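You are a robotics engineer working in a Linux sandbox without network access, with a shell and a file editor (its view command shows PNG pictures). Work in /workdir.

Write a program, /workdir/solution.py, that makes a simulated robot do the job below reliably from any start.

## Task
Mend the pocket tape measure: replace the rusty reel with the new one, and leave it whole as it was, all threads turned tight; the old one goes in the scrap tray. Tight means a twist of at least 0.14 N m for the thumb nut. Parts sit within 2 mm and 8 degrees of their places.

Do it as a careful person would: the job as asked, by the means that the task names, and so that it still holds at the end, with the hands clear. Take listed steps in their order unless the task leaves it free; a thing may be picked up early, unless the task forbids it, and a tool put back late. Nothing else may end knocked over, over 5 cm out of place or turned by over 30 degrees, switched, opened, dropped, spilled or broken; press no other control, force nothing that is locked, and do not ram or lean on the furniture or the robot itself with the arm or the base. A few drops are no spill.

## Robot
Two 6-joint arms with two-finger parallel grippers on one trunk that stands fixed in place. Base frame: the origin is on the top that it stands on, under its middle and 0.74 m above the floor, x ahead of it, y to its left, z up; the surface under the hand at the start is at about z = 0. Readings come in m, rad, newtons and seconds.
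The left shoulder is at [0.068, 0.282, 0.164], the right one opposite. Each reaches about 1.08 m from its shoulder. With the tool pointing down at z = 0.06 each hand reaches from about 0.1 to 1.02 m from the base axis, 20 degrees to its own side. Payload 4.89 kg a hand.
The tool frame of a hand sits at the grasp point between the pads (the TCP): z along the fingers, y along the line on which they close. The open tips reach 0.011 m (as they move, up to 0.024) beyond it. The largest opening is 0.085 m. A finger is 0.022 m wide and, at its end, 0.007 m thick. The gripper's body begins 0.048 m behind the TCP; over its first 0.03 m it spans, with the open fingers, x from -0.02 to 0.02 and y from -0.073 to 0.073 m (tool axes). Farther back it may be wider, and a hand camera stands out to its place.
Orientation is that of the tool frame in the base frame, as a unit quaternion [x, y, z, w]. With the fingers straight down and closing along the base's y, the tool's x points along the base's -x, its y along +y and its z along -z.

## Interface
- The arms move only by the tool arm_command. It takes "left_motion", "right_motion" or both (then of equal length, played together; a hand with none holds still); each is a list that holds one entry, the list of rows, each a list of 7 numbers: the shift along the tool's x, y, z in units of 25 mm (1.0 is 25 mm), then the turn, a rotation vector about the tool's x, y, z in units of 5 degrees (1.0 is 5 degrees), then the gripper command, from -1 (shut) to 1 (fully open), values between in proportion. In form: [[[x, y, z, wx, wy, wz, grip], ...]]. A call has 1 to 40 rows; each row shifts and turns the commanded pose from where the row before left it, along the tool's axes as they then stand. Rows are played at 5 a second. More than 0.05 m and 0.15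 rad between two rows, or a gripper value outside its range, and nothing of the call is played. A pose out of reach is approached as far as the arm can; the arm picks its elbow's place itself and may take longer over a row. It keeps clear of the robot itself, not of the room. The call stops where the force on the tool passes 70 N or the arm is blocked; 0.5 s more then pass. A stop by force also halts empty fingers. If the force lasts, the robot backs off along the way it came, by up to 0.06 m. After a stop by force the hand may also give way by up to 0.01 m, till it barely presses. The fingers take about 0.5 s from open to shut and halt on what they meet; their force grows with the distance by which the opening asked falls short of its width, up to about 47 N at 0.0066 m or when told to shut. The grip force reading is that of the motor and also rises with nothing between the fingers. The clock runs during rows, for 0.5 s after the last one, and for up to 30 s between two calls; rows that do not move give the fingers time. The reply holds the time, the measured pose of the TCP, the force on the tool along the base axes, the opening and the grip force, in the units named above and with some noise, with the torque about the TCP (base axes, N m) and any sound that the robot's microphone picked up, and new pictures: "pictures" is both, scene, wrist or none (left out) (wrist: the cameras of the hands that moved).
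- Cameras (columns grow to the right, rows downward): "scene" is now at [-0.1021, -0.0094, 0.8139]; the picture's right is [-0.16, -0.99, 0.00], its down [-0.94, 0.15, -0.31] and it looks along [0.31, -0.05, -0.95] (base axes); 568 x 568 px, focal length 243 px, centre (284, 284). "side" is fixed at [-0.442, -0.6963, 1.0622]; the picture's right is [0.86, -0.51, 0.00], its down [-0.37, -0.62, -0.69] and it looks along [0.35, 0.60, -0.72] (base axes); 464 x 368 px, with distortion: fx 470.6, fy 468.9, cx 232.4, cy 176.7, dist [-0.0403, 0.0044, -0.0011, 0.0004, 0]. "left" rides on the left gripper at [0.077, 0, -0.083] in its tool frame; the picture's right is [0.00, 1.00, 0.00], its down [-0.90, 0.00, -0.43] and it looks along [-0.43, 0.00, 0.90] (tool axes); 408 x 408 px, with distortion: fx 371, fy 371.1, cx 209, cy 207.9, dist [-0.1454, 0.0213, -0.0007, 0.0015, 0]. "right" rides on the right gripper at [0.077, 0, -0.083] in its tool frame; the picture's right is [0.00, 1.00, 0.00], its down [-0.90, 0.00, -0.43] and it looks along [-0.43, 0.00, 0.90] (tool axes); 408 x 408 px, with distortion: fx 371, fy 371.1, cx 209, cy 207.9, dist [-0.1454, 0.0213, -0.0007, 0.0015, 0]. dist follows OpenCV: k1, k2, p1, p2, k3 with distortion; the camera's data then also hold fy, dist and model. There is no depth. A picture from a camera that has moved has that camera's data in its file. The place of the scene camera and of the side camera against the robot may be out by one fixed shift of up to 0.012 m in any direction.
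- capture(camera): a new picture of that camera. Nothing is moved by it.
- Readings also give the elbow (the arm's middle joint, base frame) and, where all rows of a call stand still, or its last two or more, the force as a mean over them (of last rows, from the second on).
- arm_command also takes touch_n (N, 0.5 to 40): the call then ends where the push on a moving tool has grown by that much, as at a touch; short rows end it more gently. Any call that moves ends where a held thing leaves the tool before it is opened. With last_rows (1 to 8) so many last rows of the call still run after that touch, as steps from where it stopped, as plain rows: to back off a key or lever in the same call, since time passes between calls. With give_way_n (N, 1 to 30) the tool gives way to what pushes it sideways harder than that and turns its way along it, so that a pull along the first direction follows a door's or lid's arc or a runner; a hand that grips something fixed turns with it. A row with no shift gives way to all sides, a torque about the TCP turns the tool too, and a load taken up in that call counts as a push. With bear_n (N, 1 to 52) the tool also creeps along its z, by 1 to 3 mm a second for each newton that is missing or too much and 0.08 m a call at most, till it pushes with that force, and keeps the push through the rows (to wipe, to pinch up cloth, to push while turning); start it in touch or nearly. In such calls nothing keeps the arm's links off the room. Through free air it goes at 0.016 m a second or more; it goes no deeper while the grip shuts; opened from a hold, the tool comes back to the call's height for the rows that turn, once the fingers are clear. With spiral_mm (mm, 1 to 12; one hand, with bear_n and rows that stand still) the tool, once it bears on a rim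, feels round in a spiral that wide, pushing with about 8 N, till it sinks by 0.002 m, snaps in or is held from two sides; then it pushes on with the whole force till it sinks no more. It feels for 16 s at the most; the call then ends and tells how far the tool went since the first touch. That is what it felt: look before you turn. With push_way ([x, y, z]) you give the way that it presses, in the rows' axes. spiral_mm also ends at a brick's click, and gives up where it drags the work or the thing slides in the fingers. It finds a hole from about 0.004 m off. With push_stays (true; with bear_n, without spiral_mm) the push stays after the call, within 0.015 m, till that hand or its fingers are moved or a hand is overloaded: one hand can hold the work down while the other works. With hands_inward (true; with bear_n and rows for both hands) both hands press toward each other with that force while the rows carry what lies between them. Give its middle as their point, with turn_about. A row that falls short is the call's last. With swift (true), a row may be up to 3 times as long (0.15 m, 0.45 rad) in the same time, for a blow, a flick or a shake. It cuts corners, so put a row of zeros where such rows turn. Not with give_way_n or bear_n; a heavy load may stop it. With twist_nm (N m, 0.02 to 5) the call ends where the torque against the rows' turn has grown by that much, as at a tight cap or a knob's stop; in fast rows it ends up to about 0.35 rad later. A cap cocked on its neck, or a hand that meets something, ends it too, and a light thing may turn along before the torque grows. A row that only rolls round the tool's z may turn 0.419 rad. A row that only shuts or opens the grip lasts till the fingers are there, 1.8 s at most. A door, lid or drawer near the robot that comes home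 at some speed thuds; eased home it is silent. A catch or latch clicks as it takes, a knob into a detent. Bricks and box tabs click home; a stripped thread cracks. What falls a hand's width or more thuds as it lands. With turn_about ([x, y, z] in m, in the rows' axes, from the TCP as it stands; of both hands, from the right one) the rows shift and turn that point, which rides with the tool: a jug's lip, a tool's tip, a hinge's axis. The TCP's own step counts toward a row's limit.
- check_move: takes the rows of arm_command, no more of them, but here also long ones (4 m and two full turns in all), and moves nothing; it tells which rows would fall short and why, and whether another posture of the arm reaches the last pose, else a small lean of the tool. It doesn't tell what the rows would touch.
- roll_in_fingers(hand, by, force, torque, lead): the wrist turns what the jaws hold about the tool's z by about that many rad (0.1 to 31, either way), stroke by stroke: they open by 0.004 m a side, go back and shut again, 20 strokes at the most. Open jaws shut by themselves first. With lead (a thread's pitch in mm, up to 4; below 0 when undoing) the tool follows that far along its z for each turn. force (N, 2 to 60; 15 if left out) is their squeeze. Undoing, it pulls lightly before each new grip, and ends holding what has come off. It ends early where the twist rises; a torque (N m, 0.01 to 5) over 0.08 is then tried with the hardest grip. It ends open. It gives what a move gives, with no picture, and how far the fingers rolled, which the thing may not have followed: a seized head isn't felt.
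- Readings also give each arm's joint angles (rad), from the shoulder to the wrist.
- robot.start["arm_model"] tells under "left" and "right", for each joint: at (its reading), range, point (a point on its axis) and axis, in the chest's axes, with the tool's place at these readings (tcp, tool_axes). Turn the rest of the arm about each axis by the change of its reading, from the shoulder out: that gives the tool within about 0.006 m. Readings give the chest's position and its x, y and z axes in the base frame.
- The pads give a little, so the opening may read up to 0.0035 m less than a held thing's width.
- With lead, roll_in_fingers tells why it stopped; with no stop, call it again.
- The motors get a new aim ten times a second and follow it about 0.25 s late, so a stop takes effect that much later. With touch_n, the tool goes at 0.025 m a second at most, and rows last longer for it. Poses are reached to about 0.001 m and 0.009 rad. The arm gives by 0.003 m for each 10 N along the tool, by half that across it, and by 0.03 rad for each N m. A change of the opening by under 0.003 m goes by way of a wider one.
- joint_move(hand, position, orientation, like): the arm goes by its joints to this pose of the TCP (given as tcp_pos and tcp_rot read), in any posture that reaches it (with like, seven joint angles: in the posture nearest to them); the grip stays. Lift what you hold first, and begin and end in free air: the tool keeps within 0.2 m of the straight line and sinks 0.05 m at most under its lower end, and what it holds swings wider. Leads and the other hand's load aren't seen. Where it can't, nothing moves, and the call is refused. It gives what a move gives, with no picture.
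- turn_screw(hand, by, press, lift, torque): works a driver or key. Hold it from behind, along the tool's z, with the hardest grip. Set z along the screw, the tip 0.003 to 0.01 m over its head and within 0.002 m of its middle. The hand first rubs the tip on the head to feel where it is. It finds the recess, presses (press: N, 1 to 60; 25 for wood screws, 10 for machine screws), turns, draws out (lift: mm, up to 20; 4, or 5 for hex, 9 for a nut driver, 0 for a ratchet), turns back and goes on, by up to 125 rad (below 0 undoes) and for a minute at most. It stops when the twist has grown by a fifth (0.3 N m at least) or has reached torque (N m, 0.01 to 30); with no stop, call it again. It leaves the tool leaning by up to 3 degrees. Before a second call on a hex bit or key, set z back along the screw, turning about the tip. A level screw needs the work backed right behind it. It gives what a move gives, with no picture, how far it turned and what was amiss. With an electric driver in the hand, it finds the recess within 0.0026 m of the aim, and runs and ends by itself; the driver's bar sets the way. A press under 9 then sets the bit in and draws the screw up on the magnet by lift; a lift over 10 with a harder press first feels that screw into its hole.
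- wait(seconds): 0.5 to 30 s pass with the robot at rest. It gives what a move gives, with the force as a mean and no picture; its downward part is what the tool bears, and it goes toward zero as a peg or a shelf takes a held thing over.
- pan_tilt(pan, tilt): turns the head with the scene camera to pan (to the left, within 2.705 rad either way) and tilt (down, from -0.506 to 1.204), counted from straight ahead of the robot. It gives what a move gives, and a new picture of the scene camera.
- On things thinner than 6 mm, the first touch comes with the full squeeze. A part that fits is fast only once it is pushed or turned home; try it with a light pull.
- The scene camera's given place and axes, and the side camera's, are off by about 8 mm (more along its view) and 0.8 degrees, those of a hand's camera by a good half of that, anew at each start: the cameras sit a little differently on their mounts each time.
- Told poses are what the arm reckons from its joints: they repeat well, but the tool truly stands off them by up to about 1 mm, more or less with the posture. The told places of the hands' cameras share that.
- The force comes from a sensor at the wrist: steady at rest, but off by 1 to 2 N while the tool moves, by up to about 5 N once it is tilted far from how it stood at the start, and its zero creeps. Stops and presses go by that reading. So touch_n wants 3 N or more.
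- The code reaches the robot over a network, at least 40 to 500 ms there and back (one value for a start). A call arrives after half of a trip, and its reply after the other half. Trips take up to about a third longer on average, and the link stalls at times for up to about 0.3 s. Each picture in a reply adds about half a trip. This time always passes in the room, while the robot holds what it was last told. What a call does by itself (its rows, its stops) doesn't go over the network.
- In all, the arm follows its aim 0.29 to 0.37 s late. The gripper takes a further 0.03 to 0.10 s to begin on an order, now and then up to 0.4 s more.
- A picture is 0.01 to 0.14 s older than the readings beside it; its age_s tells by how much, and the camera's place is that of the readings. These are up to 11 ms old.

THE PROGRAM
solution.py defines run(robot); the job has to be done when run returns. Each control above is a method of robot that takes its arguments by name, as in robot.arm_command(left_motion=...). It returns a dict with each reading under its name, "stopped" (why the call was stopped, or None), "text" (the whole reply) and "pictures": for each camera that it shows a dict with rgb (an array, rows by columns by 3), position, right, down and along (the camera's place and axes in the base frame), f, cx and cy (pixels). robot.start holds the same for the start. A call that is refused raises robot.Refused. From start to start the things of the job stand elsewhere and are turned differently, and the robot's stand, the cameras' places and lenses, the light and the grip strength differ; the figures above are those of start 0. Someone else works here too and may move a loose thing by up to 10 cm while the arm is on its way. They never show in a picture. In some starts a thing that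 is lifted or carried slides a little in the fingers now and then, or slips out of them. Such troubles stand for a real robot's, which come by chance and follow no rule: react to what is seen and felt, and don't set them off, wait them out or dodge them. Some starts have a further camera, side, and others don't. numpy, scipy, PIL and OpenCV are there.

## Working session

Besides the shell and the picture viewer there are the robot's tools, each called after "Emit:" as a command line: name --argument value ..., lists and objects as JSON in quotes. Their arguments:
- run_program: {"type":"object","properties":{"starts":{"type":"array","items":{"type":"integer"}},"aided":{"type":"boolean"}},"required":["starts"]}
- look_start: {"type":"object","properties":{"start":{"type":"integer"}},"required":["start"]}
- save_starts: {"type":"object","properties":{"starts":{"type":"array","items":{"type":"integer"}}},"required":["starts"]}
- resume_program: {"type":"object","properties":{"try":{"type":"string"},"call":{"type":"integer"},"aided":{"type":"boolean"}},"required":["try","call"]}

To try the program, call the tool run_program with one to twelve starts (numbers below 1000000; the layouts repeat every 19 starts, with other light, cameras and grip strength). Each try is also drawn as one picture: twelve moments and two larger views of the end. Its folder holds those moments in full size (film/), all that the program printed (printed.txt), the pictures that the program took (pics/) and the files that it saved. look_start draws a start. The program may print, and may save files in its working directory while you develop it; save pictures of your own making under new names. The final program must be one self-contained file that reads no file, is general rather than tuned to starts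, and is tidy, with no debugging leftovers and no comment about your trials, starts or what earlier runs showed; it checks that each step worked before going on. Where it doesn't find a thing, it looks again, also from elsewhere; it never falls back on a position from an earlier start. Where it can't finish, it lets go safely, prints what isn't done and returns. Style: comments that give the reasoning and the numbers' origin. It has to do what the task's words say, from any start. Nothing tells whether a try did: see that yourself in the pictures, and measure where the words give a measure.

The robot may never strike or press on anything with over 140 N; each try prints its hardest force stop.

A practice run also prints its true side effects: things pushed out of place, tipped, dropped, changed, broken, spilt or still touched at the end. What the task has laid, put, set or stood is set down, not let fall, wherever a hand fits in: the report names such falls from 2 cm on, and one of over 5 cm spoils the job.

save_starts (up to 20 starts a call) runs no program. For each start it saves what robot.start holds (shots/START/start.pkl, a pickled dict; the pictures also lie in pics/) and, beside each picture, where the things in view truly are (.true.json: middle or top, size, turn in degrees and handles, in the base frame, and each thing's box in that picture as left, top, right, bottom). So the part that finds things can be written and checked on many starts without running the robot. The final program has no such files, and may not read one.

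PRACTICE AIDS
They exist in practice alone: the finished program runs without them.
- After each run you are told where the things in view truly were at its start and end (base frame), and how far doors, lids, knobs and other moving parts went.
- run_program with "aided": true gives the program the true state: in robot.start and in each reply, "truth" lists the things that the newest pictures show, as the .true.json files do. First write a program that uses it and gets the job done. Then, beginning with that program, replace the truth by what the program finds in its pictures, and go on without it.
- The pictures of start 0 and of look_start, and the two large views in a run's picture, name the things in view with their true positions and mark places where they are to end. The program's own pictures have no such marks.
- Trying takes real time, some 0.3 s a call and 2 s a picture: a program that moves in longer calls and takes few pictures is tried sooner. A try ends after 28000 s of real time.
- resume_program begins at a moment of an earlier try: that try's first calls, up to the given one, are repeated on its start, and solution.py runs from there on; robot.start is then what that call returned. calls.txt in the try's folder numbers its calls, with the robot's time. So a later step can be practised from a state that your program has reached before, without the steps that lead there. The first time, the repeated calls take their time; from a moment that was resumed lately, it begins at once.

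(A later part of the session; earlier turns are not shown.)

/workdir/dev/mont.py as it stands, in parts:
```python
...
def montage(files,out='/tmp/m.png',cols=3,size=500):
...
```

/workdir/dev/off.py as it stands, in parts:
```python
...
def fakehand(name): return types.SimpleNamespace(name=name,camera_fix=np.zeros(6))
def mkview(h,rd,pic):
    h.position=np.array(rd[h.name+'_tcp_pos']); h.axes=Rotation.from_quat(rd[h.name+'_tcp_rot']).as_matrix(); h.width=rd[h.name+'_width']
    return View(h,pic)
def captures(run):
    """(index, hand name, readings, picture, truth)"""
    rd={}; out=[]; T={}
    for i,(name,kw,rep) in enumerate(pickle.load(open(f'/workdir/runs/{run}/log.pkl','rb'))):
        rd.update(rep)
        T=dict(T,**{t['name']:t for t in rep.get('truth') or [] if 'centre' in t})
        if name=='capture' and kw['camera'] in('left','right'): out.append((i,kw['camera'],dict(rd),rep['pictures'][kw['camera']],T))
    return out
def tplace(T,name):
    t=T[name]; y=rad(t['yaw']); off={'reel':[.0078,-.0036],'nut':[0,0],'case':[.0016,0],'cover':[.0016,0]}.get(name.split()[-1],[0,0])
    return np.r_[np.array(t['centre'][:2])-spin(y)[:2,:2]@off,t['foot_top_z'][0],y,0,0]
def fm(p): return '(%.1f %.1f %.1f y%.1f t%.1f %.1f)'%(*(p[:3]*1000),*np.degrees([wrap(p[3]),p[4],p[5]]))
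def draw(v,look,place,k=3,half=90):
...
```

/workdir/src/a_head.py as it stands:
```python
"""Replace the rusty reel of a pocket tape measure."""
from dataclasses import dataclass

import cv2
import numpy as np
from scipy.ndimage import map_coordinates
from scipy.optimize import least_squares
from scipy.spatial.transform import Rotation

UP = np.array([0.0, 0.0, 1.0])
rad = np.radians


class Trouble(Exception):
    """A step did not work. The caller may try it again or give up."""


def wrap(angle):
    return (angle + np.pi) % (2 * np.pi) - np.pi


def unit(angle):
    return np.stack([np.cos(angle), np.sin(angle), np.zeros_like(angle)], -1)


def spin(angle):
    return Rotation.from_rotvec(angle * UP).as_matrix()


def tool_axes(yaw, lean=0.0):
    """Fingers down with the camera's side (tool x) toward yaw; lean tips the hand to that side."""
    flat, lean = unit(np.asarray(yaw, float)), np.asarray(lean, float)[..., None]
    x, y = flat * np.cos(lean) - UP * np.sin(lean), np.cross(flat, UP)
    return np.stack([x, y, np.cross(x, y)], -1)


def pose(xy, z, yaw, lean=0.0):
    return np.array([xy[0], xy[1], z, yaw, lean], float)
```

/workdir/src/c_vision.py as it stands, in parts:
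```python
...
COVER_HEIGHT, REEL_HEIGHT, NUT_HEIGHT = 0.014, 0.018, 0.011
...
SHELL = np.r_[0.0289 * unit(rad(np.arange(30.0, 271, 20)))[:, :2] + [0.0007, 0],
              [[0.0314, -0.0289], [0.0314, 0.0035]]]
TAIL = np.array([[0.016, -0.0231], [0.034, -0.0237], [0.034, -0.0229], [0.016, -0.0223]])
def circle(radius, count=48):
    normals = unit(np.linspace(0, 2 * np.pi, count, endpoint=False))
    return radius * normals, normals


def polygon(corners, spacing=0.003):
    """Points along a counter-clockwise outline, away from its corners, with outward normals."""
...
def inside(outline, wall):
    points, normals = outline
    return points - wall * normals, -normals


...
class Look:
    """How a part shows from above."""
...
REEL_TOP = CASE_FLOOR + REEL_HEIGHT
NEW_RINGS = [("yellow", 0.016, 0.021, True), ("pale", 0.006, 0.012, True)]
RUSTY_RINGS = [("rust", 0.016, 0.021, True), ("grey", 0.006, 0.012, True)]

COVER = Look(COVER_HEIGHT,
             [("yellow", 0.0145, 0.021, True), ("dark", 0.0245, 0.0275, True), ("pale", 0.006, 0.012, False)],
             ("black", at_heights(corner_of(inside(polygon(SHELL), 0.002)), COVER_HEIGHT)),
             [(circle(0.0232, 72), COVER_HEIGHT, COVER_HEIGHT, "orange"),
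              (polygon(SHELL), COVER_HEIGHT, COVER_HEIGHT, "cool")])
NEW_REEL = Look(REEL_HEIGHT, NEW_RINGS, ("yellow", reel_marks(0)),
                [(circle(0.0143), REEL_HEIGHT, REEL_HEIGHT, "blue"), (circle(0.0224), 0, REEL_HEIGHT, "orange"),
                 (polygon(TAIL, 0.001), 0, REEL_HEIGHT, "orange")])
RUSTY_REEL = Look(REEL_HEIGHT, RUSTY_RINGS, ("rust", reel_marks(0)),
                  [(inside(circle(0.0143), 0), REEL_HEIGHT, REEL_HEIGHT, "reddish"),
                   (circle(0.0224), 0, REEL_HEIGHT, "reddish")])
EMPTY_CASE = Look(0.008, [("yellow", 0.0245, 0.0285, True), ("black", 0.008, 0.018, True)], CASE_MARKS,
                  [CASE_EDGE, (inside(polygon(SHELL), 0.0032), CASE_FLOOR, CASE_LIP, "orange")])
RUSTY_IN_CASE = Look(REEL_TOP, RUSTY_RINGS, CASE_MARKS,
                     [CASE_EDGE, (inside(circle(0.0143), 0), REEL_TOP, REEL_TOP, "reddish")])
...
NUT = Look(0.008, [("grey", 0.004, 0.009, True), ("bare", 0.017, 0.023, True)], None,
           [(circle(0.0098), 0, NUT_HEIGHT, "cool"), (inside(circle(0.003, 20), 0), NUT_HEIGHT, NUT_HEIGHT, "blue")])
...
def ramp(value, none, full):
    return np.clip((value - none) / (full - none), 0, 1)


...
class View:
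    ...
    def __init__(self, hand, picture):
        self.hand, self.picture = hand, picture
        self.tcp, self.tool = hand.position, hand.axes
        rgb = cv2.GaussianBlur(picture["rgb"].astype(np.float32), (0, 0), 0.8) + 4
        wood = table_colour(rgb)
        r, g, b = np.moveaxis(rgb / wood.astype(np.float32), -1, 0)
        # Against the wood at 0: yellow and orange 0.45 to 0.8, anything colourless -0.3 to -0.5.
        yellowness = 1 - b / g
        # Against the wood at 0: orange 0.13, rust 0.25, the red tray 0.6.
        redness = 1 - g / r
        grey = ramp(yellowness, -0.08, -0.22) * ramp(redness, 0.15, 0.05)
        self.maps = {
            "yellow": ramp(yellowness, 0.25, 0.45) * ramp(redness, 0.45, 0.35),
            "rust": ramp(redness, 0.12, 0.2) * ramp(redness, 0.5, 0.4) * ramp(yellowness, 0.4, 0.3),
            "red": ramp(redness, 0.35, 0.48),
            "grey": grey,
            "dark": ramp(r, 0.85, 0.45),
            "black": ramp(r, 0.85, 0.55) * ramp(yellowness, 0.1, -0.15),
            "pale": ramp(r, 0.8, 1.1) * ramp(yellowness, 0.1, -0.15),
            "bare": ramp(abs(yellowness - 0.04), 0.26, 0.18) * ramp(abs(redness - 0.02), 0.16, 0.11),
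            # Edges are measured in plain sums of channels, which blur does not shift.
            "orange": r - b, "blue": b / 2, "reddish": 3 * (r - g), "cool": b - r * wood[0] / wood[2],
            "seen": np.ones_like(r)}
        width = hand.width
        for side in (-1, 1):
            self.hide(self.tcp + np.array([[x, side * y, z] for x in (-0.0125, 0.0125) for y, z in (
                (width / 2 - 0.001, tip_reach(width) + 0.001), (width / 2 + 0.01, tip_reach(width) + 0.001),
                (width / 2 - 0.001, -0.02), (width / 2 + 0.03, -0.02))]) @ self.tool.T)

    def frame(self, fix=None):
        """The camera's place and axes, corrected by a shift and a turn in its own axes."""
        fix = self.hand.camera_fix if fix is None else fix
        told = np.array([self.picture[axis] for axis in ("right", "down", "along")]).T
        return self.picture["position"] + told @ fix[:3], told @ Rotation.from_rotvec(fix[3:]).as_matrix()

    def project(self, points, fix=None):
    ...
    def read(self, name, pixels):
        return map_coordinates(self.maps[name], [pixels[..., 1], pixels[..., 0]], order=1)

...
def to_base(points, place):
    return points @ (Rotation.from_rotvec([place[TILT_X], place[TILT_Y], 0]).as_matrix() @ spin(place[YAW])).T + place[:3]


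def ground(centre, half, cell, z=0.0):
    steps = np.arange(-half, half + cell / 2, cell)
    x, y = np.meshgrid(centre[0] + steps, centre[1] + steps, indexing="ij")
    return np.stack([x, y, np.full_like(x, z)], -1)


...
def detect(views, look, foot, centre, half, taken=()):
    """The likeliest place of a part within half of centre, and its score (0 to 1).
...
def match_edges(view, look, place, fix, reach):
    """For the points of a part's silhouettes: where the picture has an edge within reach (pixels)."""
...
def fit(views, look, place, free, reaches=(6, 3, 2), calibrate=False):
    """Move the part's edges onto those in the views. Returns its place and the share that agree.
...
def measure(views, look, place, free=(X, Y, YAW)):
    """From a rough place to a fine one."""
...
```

View /tmp/m.png

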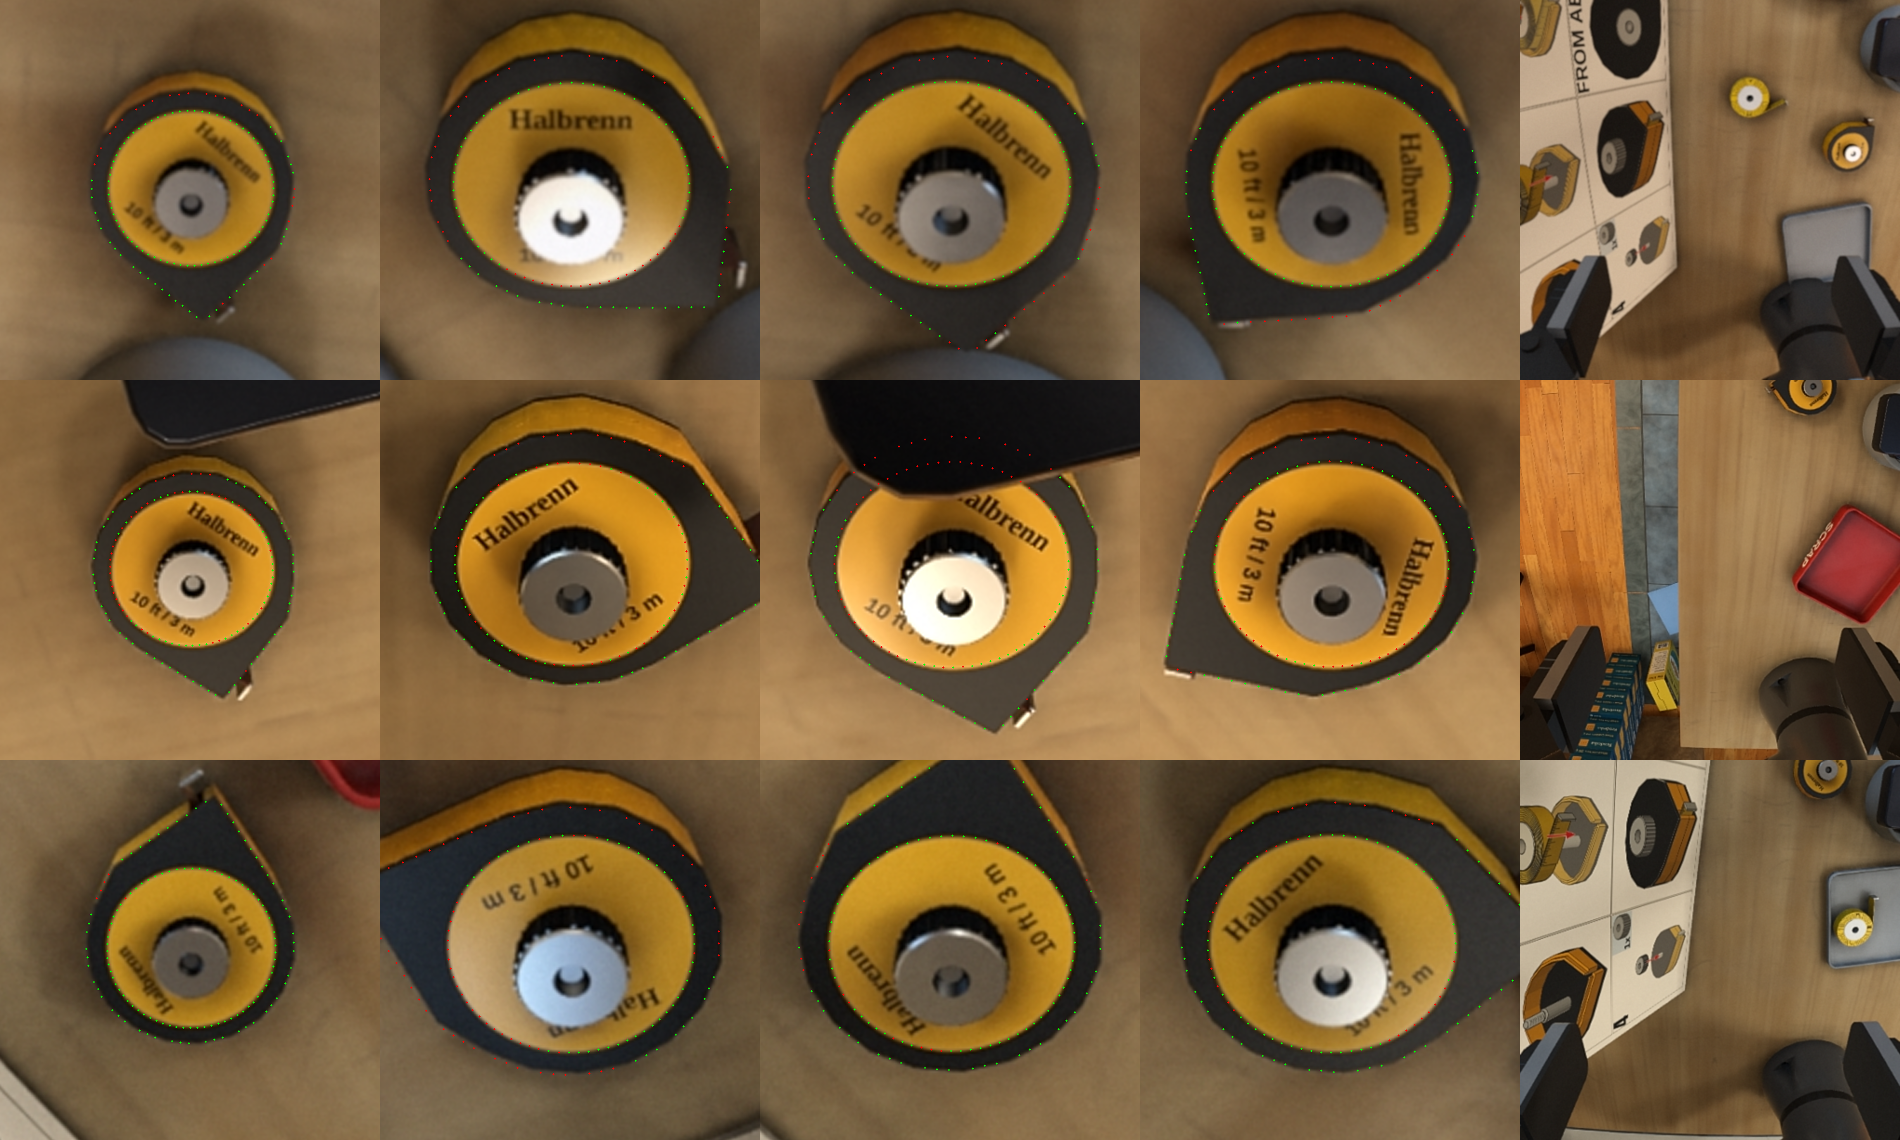

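```bash
cd /workdir; python3 - <<'E'
p='/workdir/src/c_vision.py'; s=open(p).read()
def rep(a,b):
    global s
    assert a in s,a
    s=s.replace(a,b)
rep('''[("yellow", 0.0145, 0.021, True), ("dark", 0.0245, 0.0275, True), ("pale", 0.006, 0.012, False)]''','''[("label", 0.0145, 0.021, True), ("dark", 0.0245, 0.0275, True)]''')
rep('''(polygon(SHELL), COVER_HEIGHT, COVER_HEIGHT, "cool")''','''(polygon(SHELL), COVER_HEIGHT - 0.0012, COVER_HEIGHT, "cool")''')
rep('''("pale", 0.006, 0.012, True)]
RUSTY''','''("pale", 0.006, 0.009, True), ("pale", 0.009, 0.0125, True)]
RUSTY''')
rep('''        grey = ramp(yellowness, -0.08, -0.22) * ramp(redness, 0.15, 0.05)
        self.maps = {
            "yellow": ramp(yellowness, 0.25, 0.45) * ramp(redness, 0.45, 0.35),
''','''        yellow = ramp(yellowness, 0.25, 0.45) * ramp(redness, 0.45, 0.35)
        glare = ramp(r, 1.1, 1.35) * ramp(yellowness, -0.2, 0) * ramp(redness, 0.45, 0.35)
        self.maps = {
            "yellow": yellow,
            "label": np.maximum(yellow, glare),
''')
rep('''"grey": grey,''','''"grey": ramp(yellowness, -0.08, -0.22) * ramp(redness, 0.15, 0.05),''')
open(p,'w').write(s)
E
python3 /tmp/t2.py
cat > /tmp/t4.py <<'E'
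exec(open('/workdir/dev/off.py').read())
L=pickle.load(open('/workdir/runs/008_start9/log.pkl','rb'))
h=fakehand('right'); h.camera_fix=np.load('/tmp/fix.npy')[:6]
V=[mkview(h,e[1],e[1]['pictures']['right']) for e in L]
ims=[]
def groups(v,look,p):
    o=[]
    for e in look.edges:
        l=Look(0,0,0,[e]); pts,f,ac,w=match_edges(v,l,p,h.camera_fix,2); r=((f-v.project(to_base(pts,p)))*ac).sum(1); o.append('%.2f'%np.median(r[w>.3]) if (w>.3).any() else '-')
    return o
for i,look,foot in [(0,NUT,0),(1,COVER,.011),(2,COVER,.011),(3,COVER,.011),(6,COVER,0),(7,RUSTY_IN_CASE,0),(8,RUSTY_IN_CASE,0),(9,RUSTY_IN_CASE,0),(10,RUSTY_IN_CASE,0),(8,RUSTY_REEL,.003),(10,RUSTY_REEL,.003),(12,RUSTY_REEL,.004),(13,EMPTY_CASE,0),(14,EMPTY_CASE,0),(15,EMPTY_CASE,0),(16,EMPTY_CASE,0),(17,NEW_REEL,0),(18,NEW_REEL,0),(19,NEW_REEL,0),(4,COVER,.056)]:
    v=V[i]; p,sc=detect([v],look,foot,v.tcp,.15); q,ag=measure([v],look,p); print(i,round(sc,2),fm(p),fm(q),round(ag,2),groups(v,look,q)); ims.append(draw(v,look,q,half=110 if i in(3,4,10) else 90))
montage(ims,cols=5,size=380)
E
python3 /tmp/t4.py
```

```text
0 leaf 0.60 [ 299.9  -20.9 -100. ]  cover 0.78/0.20 [1.3 2.1]   reel 0.62/0.07 [3.9 4.2]   tray 0.82/0.73 [25.8  4.1] 1.4
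3 leaf 0.08 None  cover 0.54/0.44 [167.6 457.9]   reel 0.83/0.07 [ 0.6 -0.5]   tray 0.99/0.85 [4.7 3.6] 1.3
7 leaf 0.53 [371.  130.5 -90. ]  cover 0.42/0.32 [1.5 1.1]   reel 0.66/0.14 [-1.3  1. ]   tray 1.00/0.89 [-7.   3.9] 1.3
8 leaf 0.57 [431.  -55.5 -90. ]  cover 0.80/0.35 [ 1.7 -5.3]   reel 0.71/0.03 [-1.4 -1.9]   tray 0.99/0.79 [-3.3  4.1] 1.3
11 leaf 0.60 [427.  -83.3 -84. ]  cover 0.79/0.39 [-0.9  2.8]   reel 0.90/0.01 [0.1 3.3]   tray 1.00/0.86 [-5.7  7.5] 1.3
16 leaf 0.60 [329.9  48.3 -96. ]  cover 0.52/0.33 [-5.7  2.2]   reel 0.40/0.13 [-8.2  0.9]   tray 1.00/0.86 [-4. -5.] 1.5
calibration
0  reel [1.0, 0.84, 1.0, 1.0] (46.5 156.7 4.0 y60.9 t0.0 0.0) (47.0 157.0 4.0 y60.0 t0.0 0.0) 0.49 [-0.9 -2.2  0.4  0.8 15.2  0.4] 0.4
0 cover [0.99, 0.78, 0.91, 0.93] (111.5 11.9 11.0 y-125.8 t0.0 0.0) (111.9 12.3 11.0 y-125.0 t0.0 0.0) 0.7 [ 1.1 -3.7  0.2 -5.6  3.9  0.9] 0.3
3  reel [1.0, 1.0, 1.0, 1.0] (18.8 -112.0 0.0 y69.0 t0.0 0.0) (17.6 -112.8 0.0 y67.0 t0.0 0.0) 0.65 [-1.3  2.4 -3.8  0.6 -5.7 -1. ] 0.3
3 cover [0.99, 0.93, 0.79, 0.91] (123.9 -30.6 11.0 y41.2 t0.0 0.0) (123.8 -31.1 11.0 y42.0 t0.0 0.0) 0.67 [-0.9  1.8 -2.7 -0.4 -7.4 -0.8] 0.3
7  reel [1.0, 0.98, 1.0, 0.97] (179.9 69.7 0.0 y-149.4 t0.0 0.0) (180.6 68.6 0.0 y-151.0 t0.0 0.0) 0.63 [-3.1 -0.9 -9.   1.3  3.4  1.4] 0.3
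8  reel [0.99, 1.0, 1.0, 0.88] (92.2 271.4 4.0 y-101.5 t0.0 0.0) (93.1 271.9 4.0 y-102.0 t0.0 0.0) 0.7 [-0.1  3.6  6.1 -1.5  3.6  0.7] 0.3
8 cover [0.98, 0.79, 0.89, 0.84] (251.1 78.5 11.0 y-92.0 t0.0 0.0) (251.1 78.6 11.0 y-92.0 t0.0 0.0) 0.79 [ 0.4  3.7  6.7 -1.2  0.3  0.4] 0.3
0 1.0 (269.2 -69.6 0.0 y0.0 t0.0 0.0) (270.1 -70.3 0.0 y0.0 t0.0 0.0) 0.68 ['0.10', '-0.04']
1 0.79 (185.7 -7.3 11.0 y0.0 t0.0 0.0) (185.6 -6.9 11.0 y-88.0 t0.0 0.0) 0.83 ['-0.32', '0.03']
2 1.0 (185.5 -7.3 11.0 y0.0 t0.0 0.0) (185.7 -7.0 11.0 y-88.6 t0.0 0.0) 0.9 ['0.15', '-0.02']
3 0.85 (185.2 -7.1 11.0 y0.0 t0.0 0.0) (185.5 -6.9 11.0 y-88.8 t0.0 0.0) 0.84 ['0.12', '0.18']
6 1.0 (109.4 -59.7 0.0 y0.0 t0.0 0.0) (109.4 -59.3 0.0 y-88.3 t0.0 0.0) 0.91 ['0.12', '-0.29']
7 1.0 (186.1 -8.3 0.0 y0.0 t0.0 0.0) (185.8 -7.7 0.0 y-94.3 t0.0 0.0) 0.49 ['0.49', '0.28']
8 1.0 (184.5 -8.9 0.0 y0.0 t0.0 0.0) (184.9 -8.0 0.0 y-84.0 t0.0 0.0) 0.57 ['0.27', '0.29']
9 1.0 (184.6 -7.0 0.0 y0.0 t0.0 0.0) (185.0 -7.2 0.0 y-85.3 t0.0 0.0) 0.53 ['-0.28', '0.21']
10 0.95 (184.3 -8.7 0.0 y0.0 t0.0 0.0) (184.8 -8.1 0.0 y-81.8 t0.0 0.0) 0.46 ['0.40', '0.33']
8 1.0 (184.5 -8.9 3.0 y0.0 t0.0 0.0) (184.9 -8.2 3.0 y-75.0 t0.0 0.0) 0.65 ['0.37', '-0.63']
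10 0.95 (184.3 -8.7 3.0 y0.0 t0.0 0.0) (184.7 -8.3 3.0 y-93.0 t0.0 0.0) 0.56 ['0.71', '-1.60']
12 1.0 (176.5 -176.6 4.0 y0.0 t0.0 0.0) (176.9 -176.1 4.0 y-88.2 t0.0 0.0) 0.51 ['0.26', '0.14']
13 0.8 (183.7 -6.9 0.0 y0.0 t0.0 0.0) (184.8 -6.0 0.0 y-87.8 t0.0 0.0) 0.62 ['-1.05', '-0.01']
14 0.82 (183.8 -8.3 0.0 y0.0 t0.0 0.0) (185.0 -5.9 0.0 y-87.0 t0.0 0.0) 0.87 ['-0.33', '0.00']
15 0.8 (185.1 -8.2 0.0 y0.0 t0.0 0.0) (184.7 -6.2 0.0 y-88.0 t0.0 0.0) 0.67 ['-0.36', '0.04']
16 0.85 (184.9 -7.8 0.0 y0.0 t0.0 0.0) (184.9 -6.4 0.0 y-87.1 t0.0 0.0) 0.83 ['-0.42', '0.06']
17 0.84 (242.1 109.4 0.0 y0.0 t0.0 0.0) (241.8 109.4 0.0 y-135.3 t0.0 0.0) 0.66 ['0.01', '-0.49', '-0.15']
18 1.0 (241.6 109.3 0.0 y0.0 t0.0 0.0) (241.4 109.4 0.0 y-138.9 t0.0 0.0) 0.71 ['0.35', '-1.02', '-0.45']
19 0.87 (241.6 110.1 0.0 y0.0 t0.0 0.0) (241.5 109.6 0.0 y-138.2 t0.0 0.0) 0.59 ['-0.04', '-0.91', '-1.49']
4 0.83 (185.0 -7.9 56.0 y0.0 t0.0 0.0) (185.3 -7.6 56.0 y-88.6 t0.0 0.0) 0.89 ['-0.30', '-0.07']
```

View /tmp/m.png

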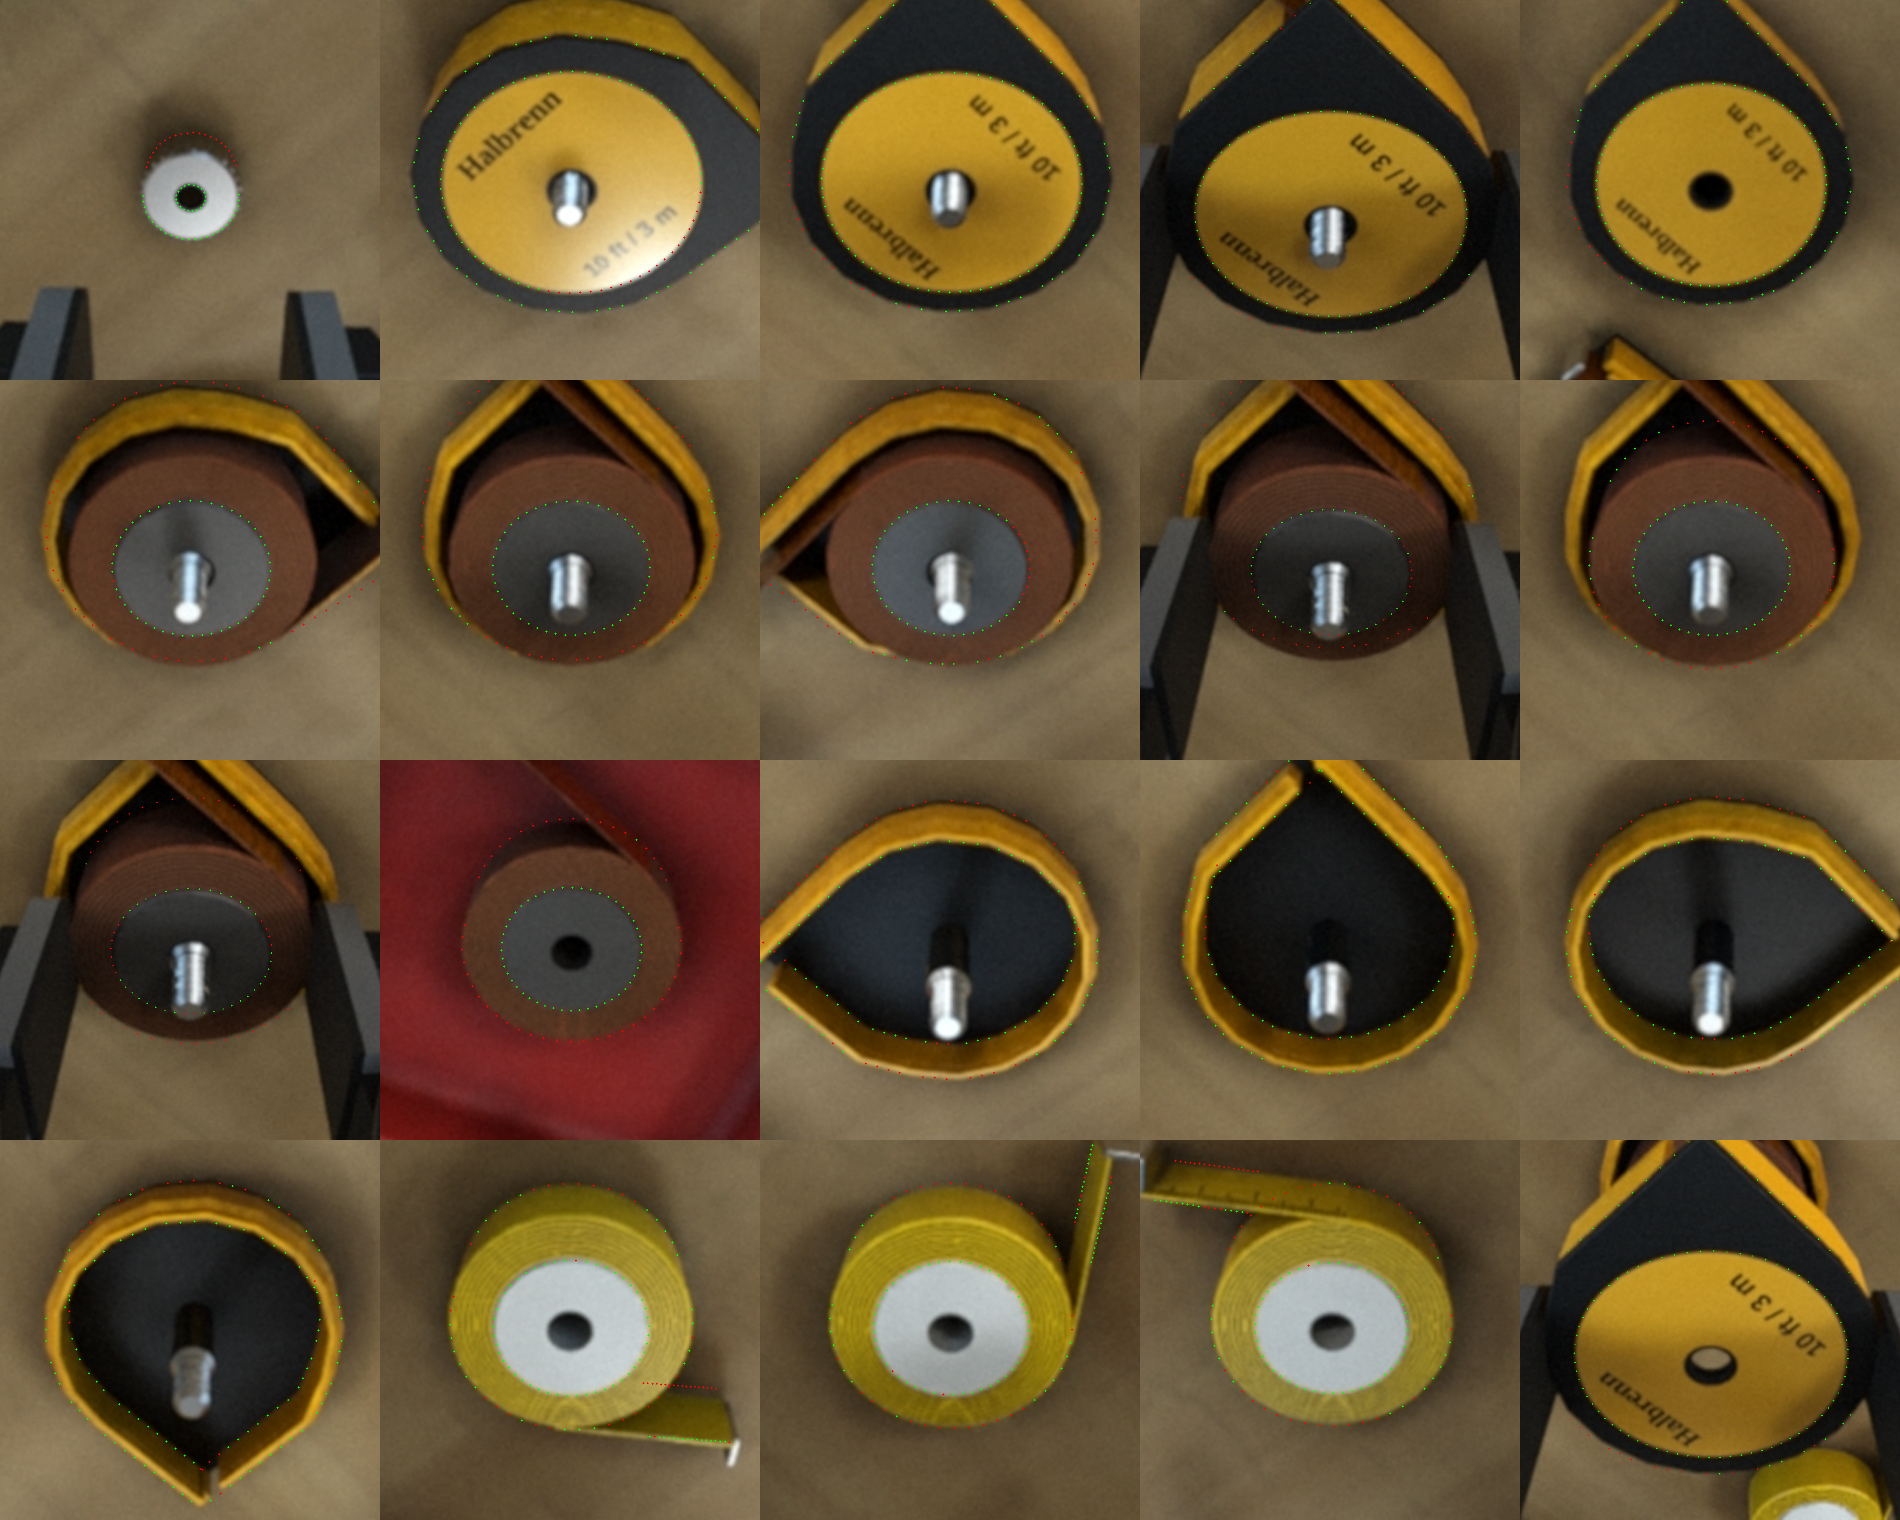

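```bash
cd /workdir; cat > /tmp/t5.py <<'E'
exec(open('/workdir/dev/off.py').read())
np.set_printoptions(precision=2)
L=pickle.load(open('/workdir/runs/008_start9/log.pkl','rb'))
h=fakehand('right'); h.camera_fix=np.load('/tmp/fix.npy')[:6]
V=[mkview(h,e[1],e[1]['pictures']['right']) for e in L]
def dims(sets,build,d0,reaches=(5,3,2,2)):
    """sets: list of (views, place); build(d)->edges"""
    x=np.concatenate([d0]+[p[[0,1,3]] for _,p in sets]); n=len(d0)
    def pl(x,k): p=sets[k][1].copy(); p[[0,1,3]]=x[n+3*k:n+3*k+3]; return p
    def pts(v,e,p):
        (P,N),lo,hi,_=e; out=N@spin(p[3]).T; f=((v.frame()[0]-to_base(P,p))*out).sum(1)>0
        return v.project(to_base(P+np.where(f,lo,hi)[:,None]*UP,p)),P+np.where(f,lo,hi)[:,None]*UP
    for reach in reaches:
        M=[]
        for k,(vs,_) in enumerate(sets):
            for v in vs:
                for j,e in enumerate(build(x[:n])):
                    P,f,ac,w=match_edges(v,Look(0,0,0,[e]),pl(x,k),v.hand.camera_fix,reach); allp=pts(v,e,pl(x,k))[1]
                    idx=[np.argmin(np.linalg.norm(allp-q,axis=1)) for q in P]; M.append((k,v,j,idx,f,ac,w))
        def res(x):
            E=build(x[:n]); return np.concatenate([((pts(v,E[j],pl(x,k))[0][idx]-f)*ac).sum(1)*w for k,v,j,idx,f,ac,w in M]+[(x[:n]-d0)/.01])
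        r=least_squares(res,x,loss='cauchy',f_scale=.4,x_scale=1e-3); x=r.x
    print(x[:n]*1000,[fm(pl(x,k)) for k in range(len(sets))],np.median(abs(r.fun)).round(2)); return x
def off(o,d): return o[0]+d*o[1],o[1]
S=polygon(SHELL); c=np.array([.185,-.0065,0,rad(-88),0,0])
print('case: outer off, lo, hi, wall, floor, lip')
dims([(V[13:17],c)],lambda d:[(off(S,d[0]),d[1],d[2],'orange'),(inside(S,d[3]),d[4],d[5],'orange')],np.array([0,.001,.011,.0032,.003,.013]))
print('post'); 
dims([([V[13],V[15]],c)],lambda d:[((circle(.0027)[0],circle(.0027)[1]),d[0],d[0],'blue')],np.array([.034]))
print('case with reel'); dims([(V[7:10],c)],lambda d:[(S,d[0],.011,'orange')],np.array([.0015]))
print('rusty hub r,z'); dims([(V[7:10],c+[0,-.001,0,0,0,0])],lambda d:[(inside(circle(d[0]),0),d[1],d[1],'reddish')],np.array([.0143,.021]))
print('cover label r, off, lo'); dims([(V[1:3],c+[0,0,.011,0,0,0]),([V[6]],np.array([.1094,-.0593,0,rad(-88),0,0]))],lambda d:[(circle(d[0]),.014,.014,'orange'),(off(S,d[1]),d[2],.014,'cool')],np.array([.0232,0,.0128]))
sets=[(V[17:20],np.array([.2415,.1095,0,rad(-138),0,0]))]
for s in (0,3,7,8):
    C=captures(f'010_start{s}'); hh=fakehand('right'); vs=[mkview(hh,C[i][2],C[i][3]) for i in range(2,6)]; tp=tplace(C[5][4],'new reel')
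    p,_=fit(vs,Look(0,0,0,NEW_REEL.edges[:1]),tp,(X,Y),(20,12,8,5,3,2),True); sets.append((vs,p)); print(fm(tp))
print('reel: hub r, R, lo, hi, tail off, lo, hi'); Tl=polygon(TAIL,.001)
dims(sets,lambda d:[(circle(d[0]),.018,.018,'blue'),(circle(d[1]),d[2],d[3],'orange'),(off(Tl,d[4]),d[5],d[6],'orange')],np.array([.0143,.0224,.001,.018,0,.002,.017]))
E
python3 /tmp/t5.py
```

```text
case: outer off, lo, hi, wall, floor, lip
[-0.17  1.56 11.31  3.23  3.06 13.16] ['(184.8 -6.1 0.0 y-87.4 t0.0 0.0)'] 0.31
post
[33.41] ['(184.8 -6.8 0.0 y-18.0 t0.0 0.0)'] 0.12
case with reel
[2.47] ['(185.5 -6.6 0.0 y-87.7 t0.0 0.0)'] 0.27
rusty hub r,z
[16.43 18.19] ['(185.9 -7.7 0.0 y-48.3 t0.0 0.0)'] 0.0
cover label r, off, lo
[23.21 -0.11 12.19] ['(185.6 -6.9 11.0 y-88.2 t0.0 0.0)', '(109.3 -59.3 0.0 y-88.2 t0.0 0.0)'] 0.31
(47.0 157.0 4.0 y60.0 t0.0 0.0)
(17.6 -112.8 0.0 y67.0 t0.0 0.0)
(180.6 68.6 0.0 y-151.0 t0.0 0.0)
(93.1 271.9 4.0 y-102.0 t0.0 0.0)
reel: hub r, R, lo, hi, tail off, lo, hi
[14.31 22.55  2.42 16.69  0.43  3.43 16.28] ['(241.7 109.5 0.0 y-138.8 t0.0 0.0)', '(46.4 156.9 4.0 y60.9 t0.0 0.0)', '(18.7 -112.0 0.0 y68.4 t0.0 0.0)', '(179.8 69.8 0.0 y-149.4 t0.0 0.0)', '(92.2 271.4 4.0 y-100.5 t0.0 0.0)'] 0.25
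```

```bash
cd /workdir; python3 - <<'E'
import json,glob,numpy as np,pickle
d=[];e=[];g=[]
def take(things):
    T={t['name']:t for t in things if 'centre' in t}
    if 'tape measure case' in T and 'thumb nut' in T and T['thumb nut']['centre'][2]>.028:
        c=T['tape measure case']; y=np.radians(c['yaw']); R=np.array([[np.cos(y),np.sin(y)],[-np.sin(y),np.cos(y)]])
        d.append((*c['centre'][:2],c['yaw'],*(R@(np.array(c['centre'][:2])-T['thumb nut']['centre'][:2]))))
        if 'rusty reel' in T: e.append((*c['centre'][:2],c['yaw'],*(R@(np.array(T['rusty reel']['centre'][:2])-T['thumb nut']['centre'][:2]))))
for f in glob.glob('shots/*/pics/*.true.json'): take(json.load(open(f))['things'])
for f in glob.glob('runs/01*/log.pkl'):
    for x in pickle.load(open(f,'rb')): take(x[2].get('truth') or [])
for a in (d,e):
    a=np.unique(np.array(a),axis=0); print(len(a),a[:,3:].mean(0)*1000,a[:,3:].std(0)*1000)
E
sed -i '/^def off(o,d)/q' /tmp/t5.py; cp /tmp/t5.py /tmp/t5base.py; cat >> /tmp/t5.py <<'E'
def shell(d):
    return polygon(np.r_[d[0]*unit(rad(np.arange(30.,271,20)))[:,:2]+d[1:3],[[d[3],d[2]-d[0]],[d[3],.0035]]],.0031)
S0=polygon(SHELL,.0031)
def sh(d):
    P,N=S0; o=np.where(N[:,0]>.999,d[2],np.where(N[:,1]<-.999,d[3],d[0]+d[1]*N[:,0]+d[4]*N[:,1])); return P+o[:,None]*N,N
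sets=[(V[1:3],np.array([.1856,-.0069,.011,rad(-88),0,0]))]
for s in (0,3,8):
    C=captures(f'010_start{s}'); hh=fakehand('right'); vs=[mkview(hh,C[i][2],C[i][3]) for i in range(6,10)]; tp=tplace(C[9][4],'tape measure cover')
    p,_=fit(vs,Look(0,0,0,COVER.edges[:1]),tp,(X,Y),(20,12,8,5,3,2),True); sets.append((vs,p)); print(fm(tp))
print('cover: dR, dx, dflatx, dflaty, dy, lo, label')
dims(sets,lambda d:[(circle(d[6],72),.014,.014,'orange'),(sh(d),d[5],.014,'cool')],np.array([0,0,0,0,0,.0128,.0232]))
c=np.array([.1848,-.0065,0,rad(-88),0,0])
print('case rel. post: dR dx dfx dfy dy lo hi | inner same, floor, lip | post z')
def inn(d): P,N=sh(d); return P-.0032*N,-N
class Sel:
    pass
dims([([V[13],V[15],V[14],V[16]],c)],lambda d:[(sh(d[:5]),d[5],d[6],'orange'),(inn(d[7:12]),d[12],d[13],'orange')],np.array([0,0,0,0,0,.002,.011,0,0,0,0,0,.003,.013]))
ims=[]
sys.path.insert(0,'/workdir/dev')
def rect(v,c,z,half=.008,res=.00004):
    g=ground(c,half,res,z); u=v.project(g).astype('f4'); im=cv2.remap(v.picture['rgb'],u[...,0],u[...,1],cv2.INTER_CUBIC)[...,::-1].copy(); n=len(im)//2
    cv2.drawMarker(im,(n,n),(0,255,0),0,20,1); return im,n,res
for i,c,z,r in [(13,(.1848,-.0061),.034,.003),(14,(.1848,-.0061),.034,.003),(15,(.1848,-.0061),.034,.003),(16,(.1848,-.0061),.034,.003),(6,(.1093,-.0593),.014,.0044),(1,(.1856,-.0069),.034,.003),(2,(.1856,-.0069),.034,.003),(7,(.1855,-.0066),.034,.003),(9,(.1855,-.0066),.034,.003),(12,(.1769,-.1761),.022,.0042)]:
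    im,n,res=rect(V[i],c,z); cv2.circle(im,(n,n),int(r/res),(0,0,255),1); ims.append(im)
montage(ims,cols=5,size=300)
E
python3 /tmp/t5.py
```

```text
83 [ 1.28971443 -0.11706648] [0.39762486 0.39086878]
67 [ 7.771735   -3.10353986] [0.44355002 0.4519675 ]
(111.9 12.3 11.0 y-125.0 t0.0 0.0)
(123.8 -31.1 11.0 y42.0 t0.0 0.0)
(251.1 78.6 11.0 y-92.0 t0.0 0.0)
cover: dR, dx, dflatx, dflaty, dy, lo, label
[-0.26 -0.58 -0.73 -0.3  -0.   10.13 23.19] ['(185.6 -7.1 11.0 y-88.0 t0.0 0.0)', '(111.5 12.0 11.0 y-125.9 t0.0 0.0)', '(123.9 -30.4 11.0 y41.3 t0.0 0.0)', '(250.8 78.0 11.0 y-91.6 t0.0 0.0)'] 0.29
case rel. post: dR dx dfx dfy dy lo hi | inner same, floor, lip | post z
[-0.2  -0.   -0.1  -0.08 -0.08  1.58 11.3   0.05  0.04  0.06 -0.05 -0.13  2.98 13.35] ['(184.9 -6.1 0.0 y-87.5 t0.0 0.0)'] 0.29
```

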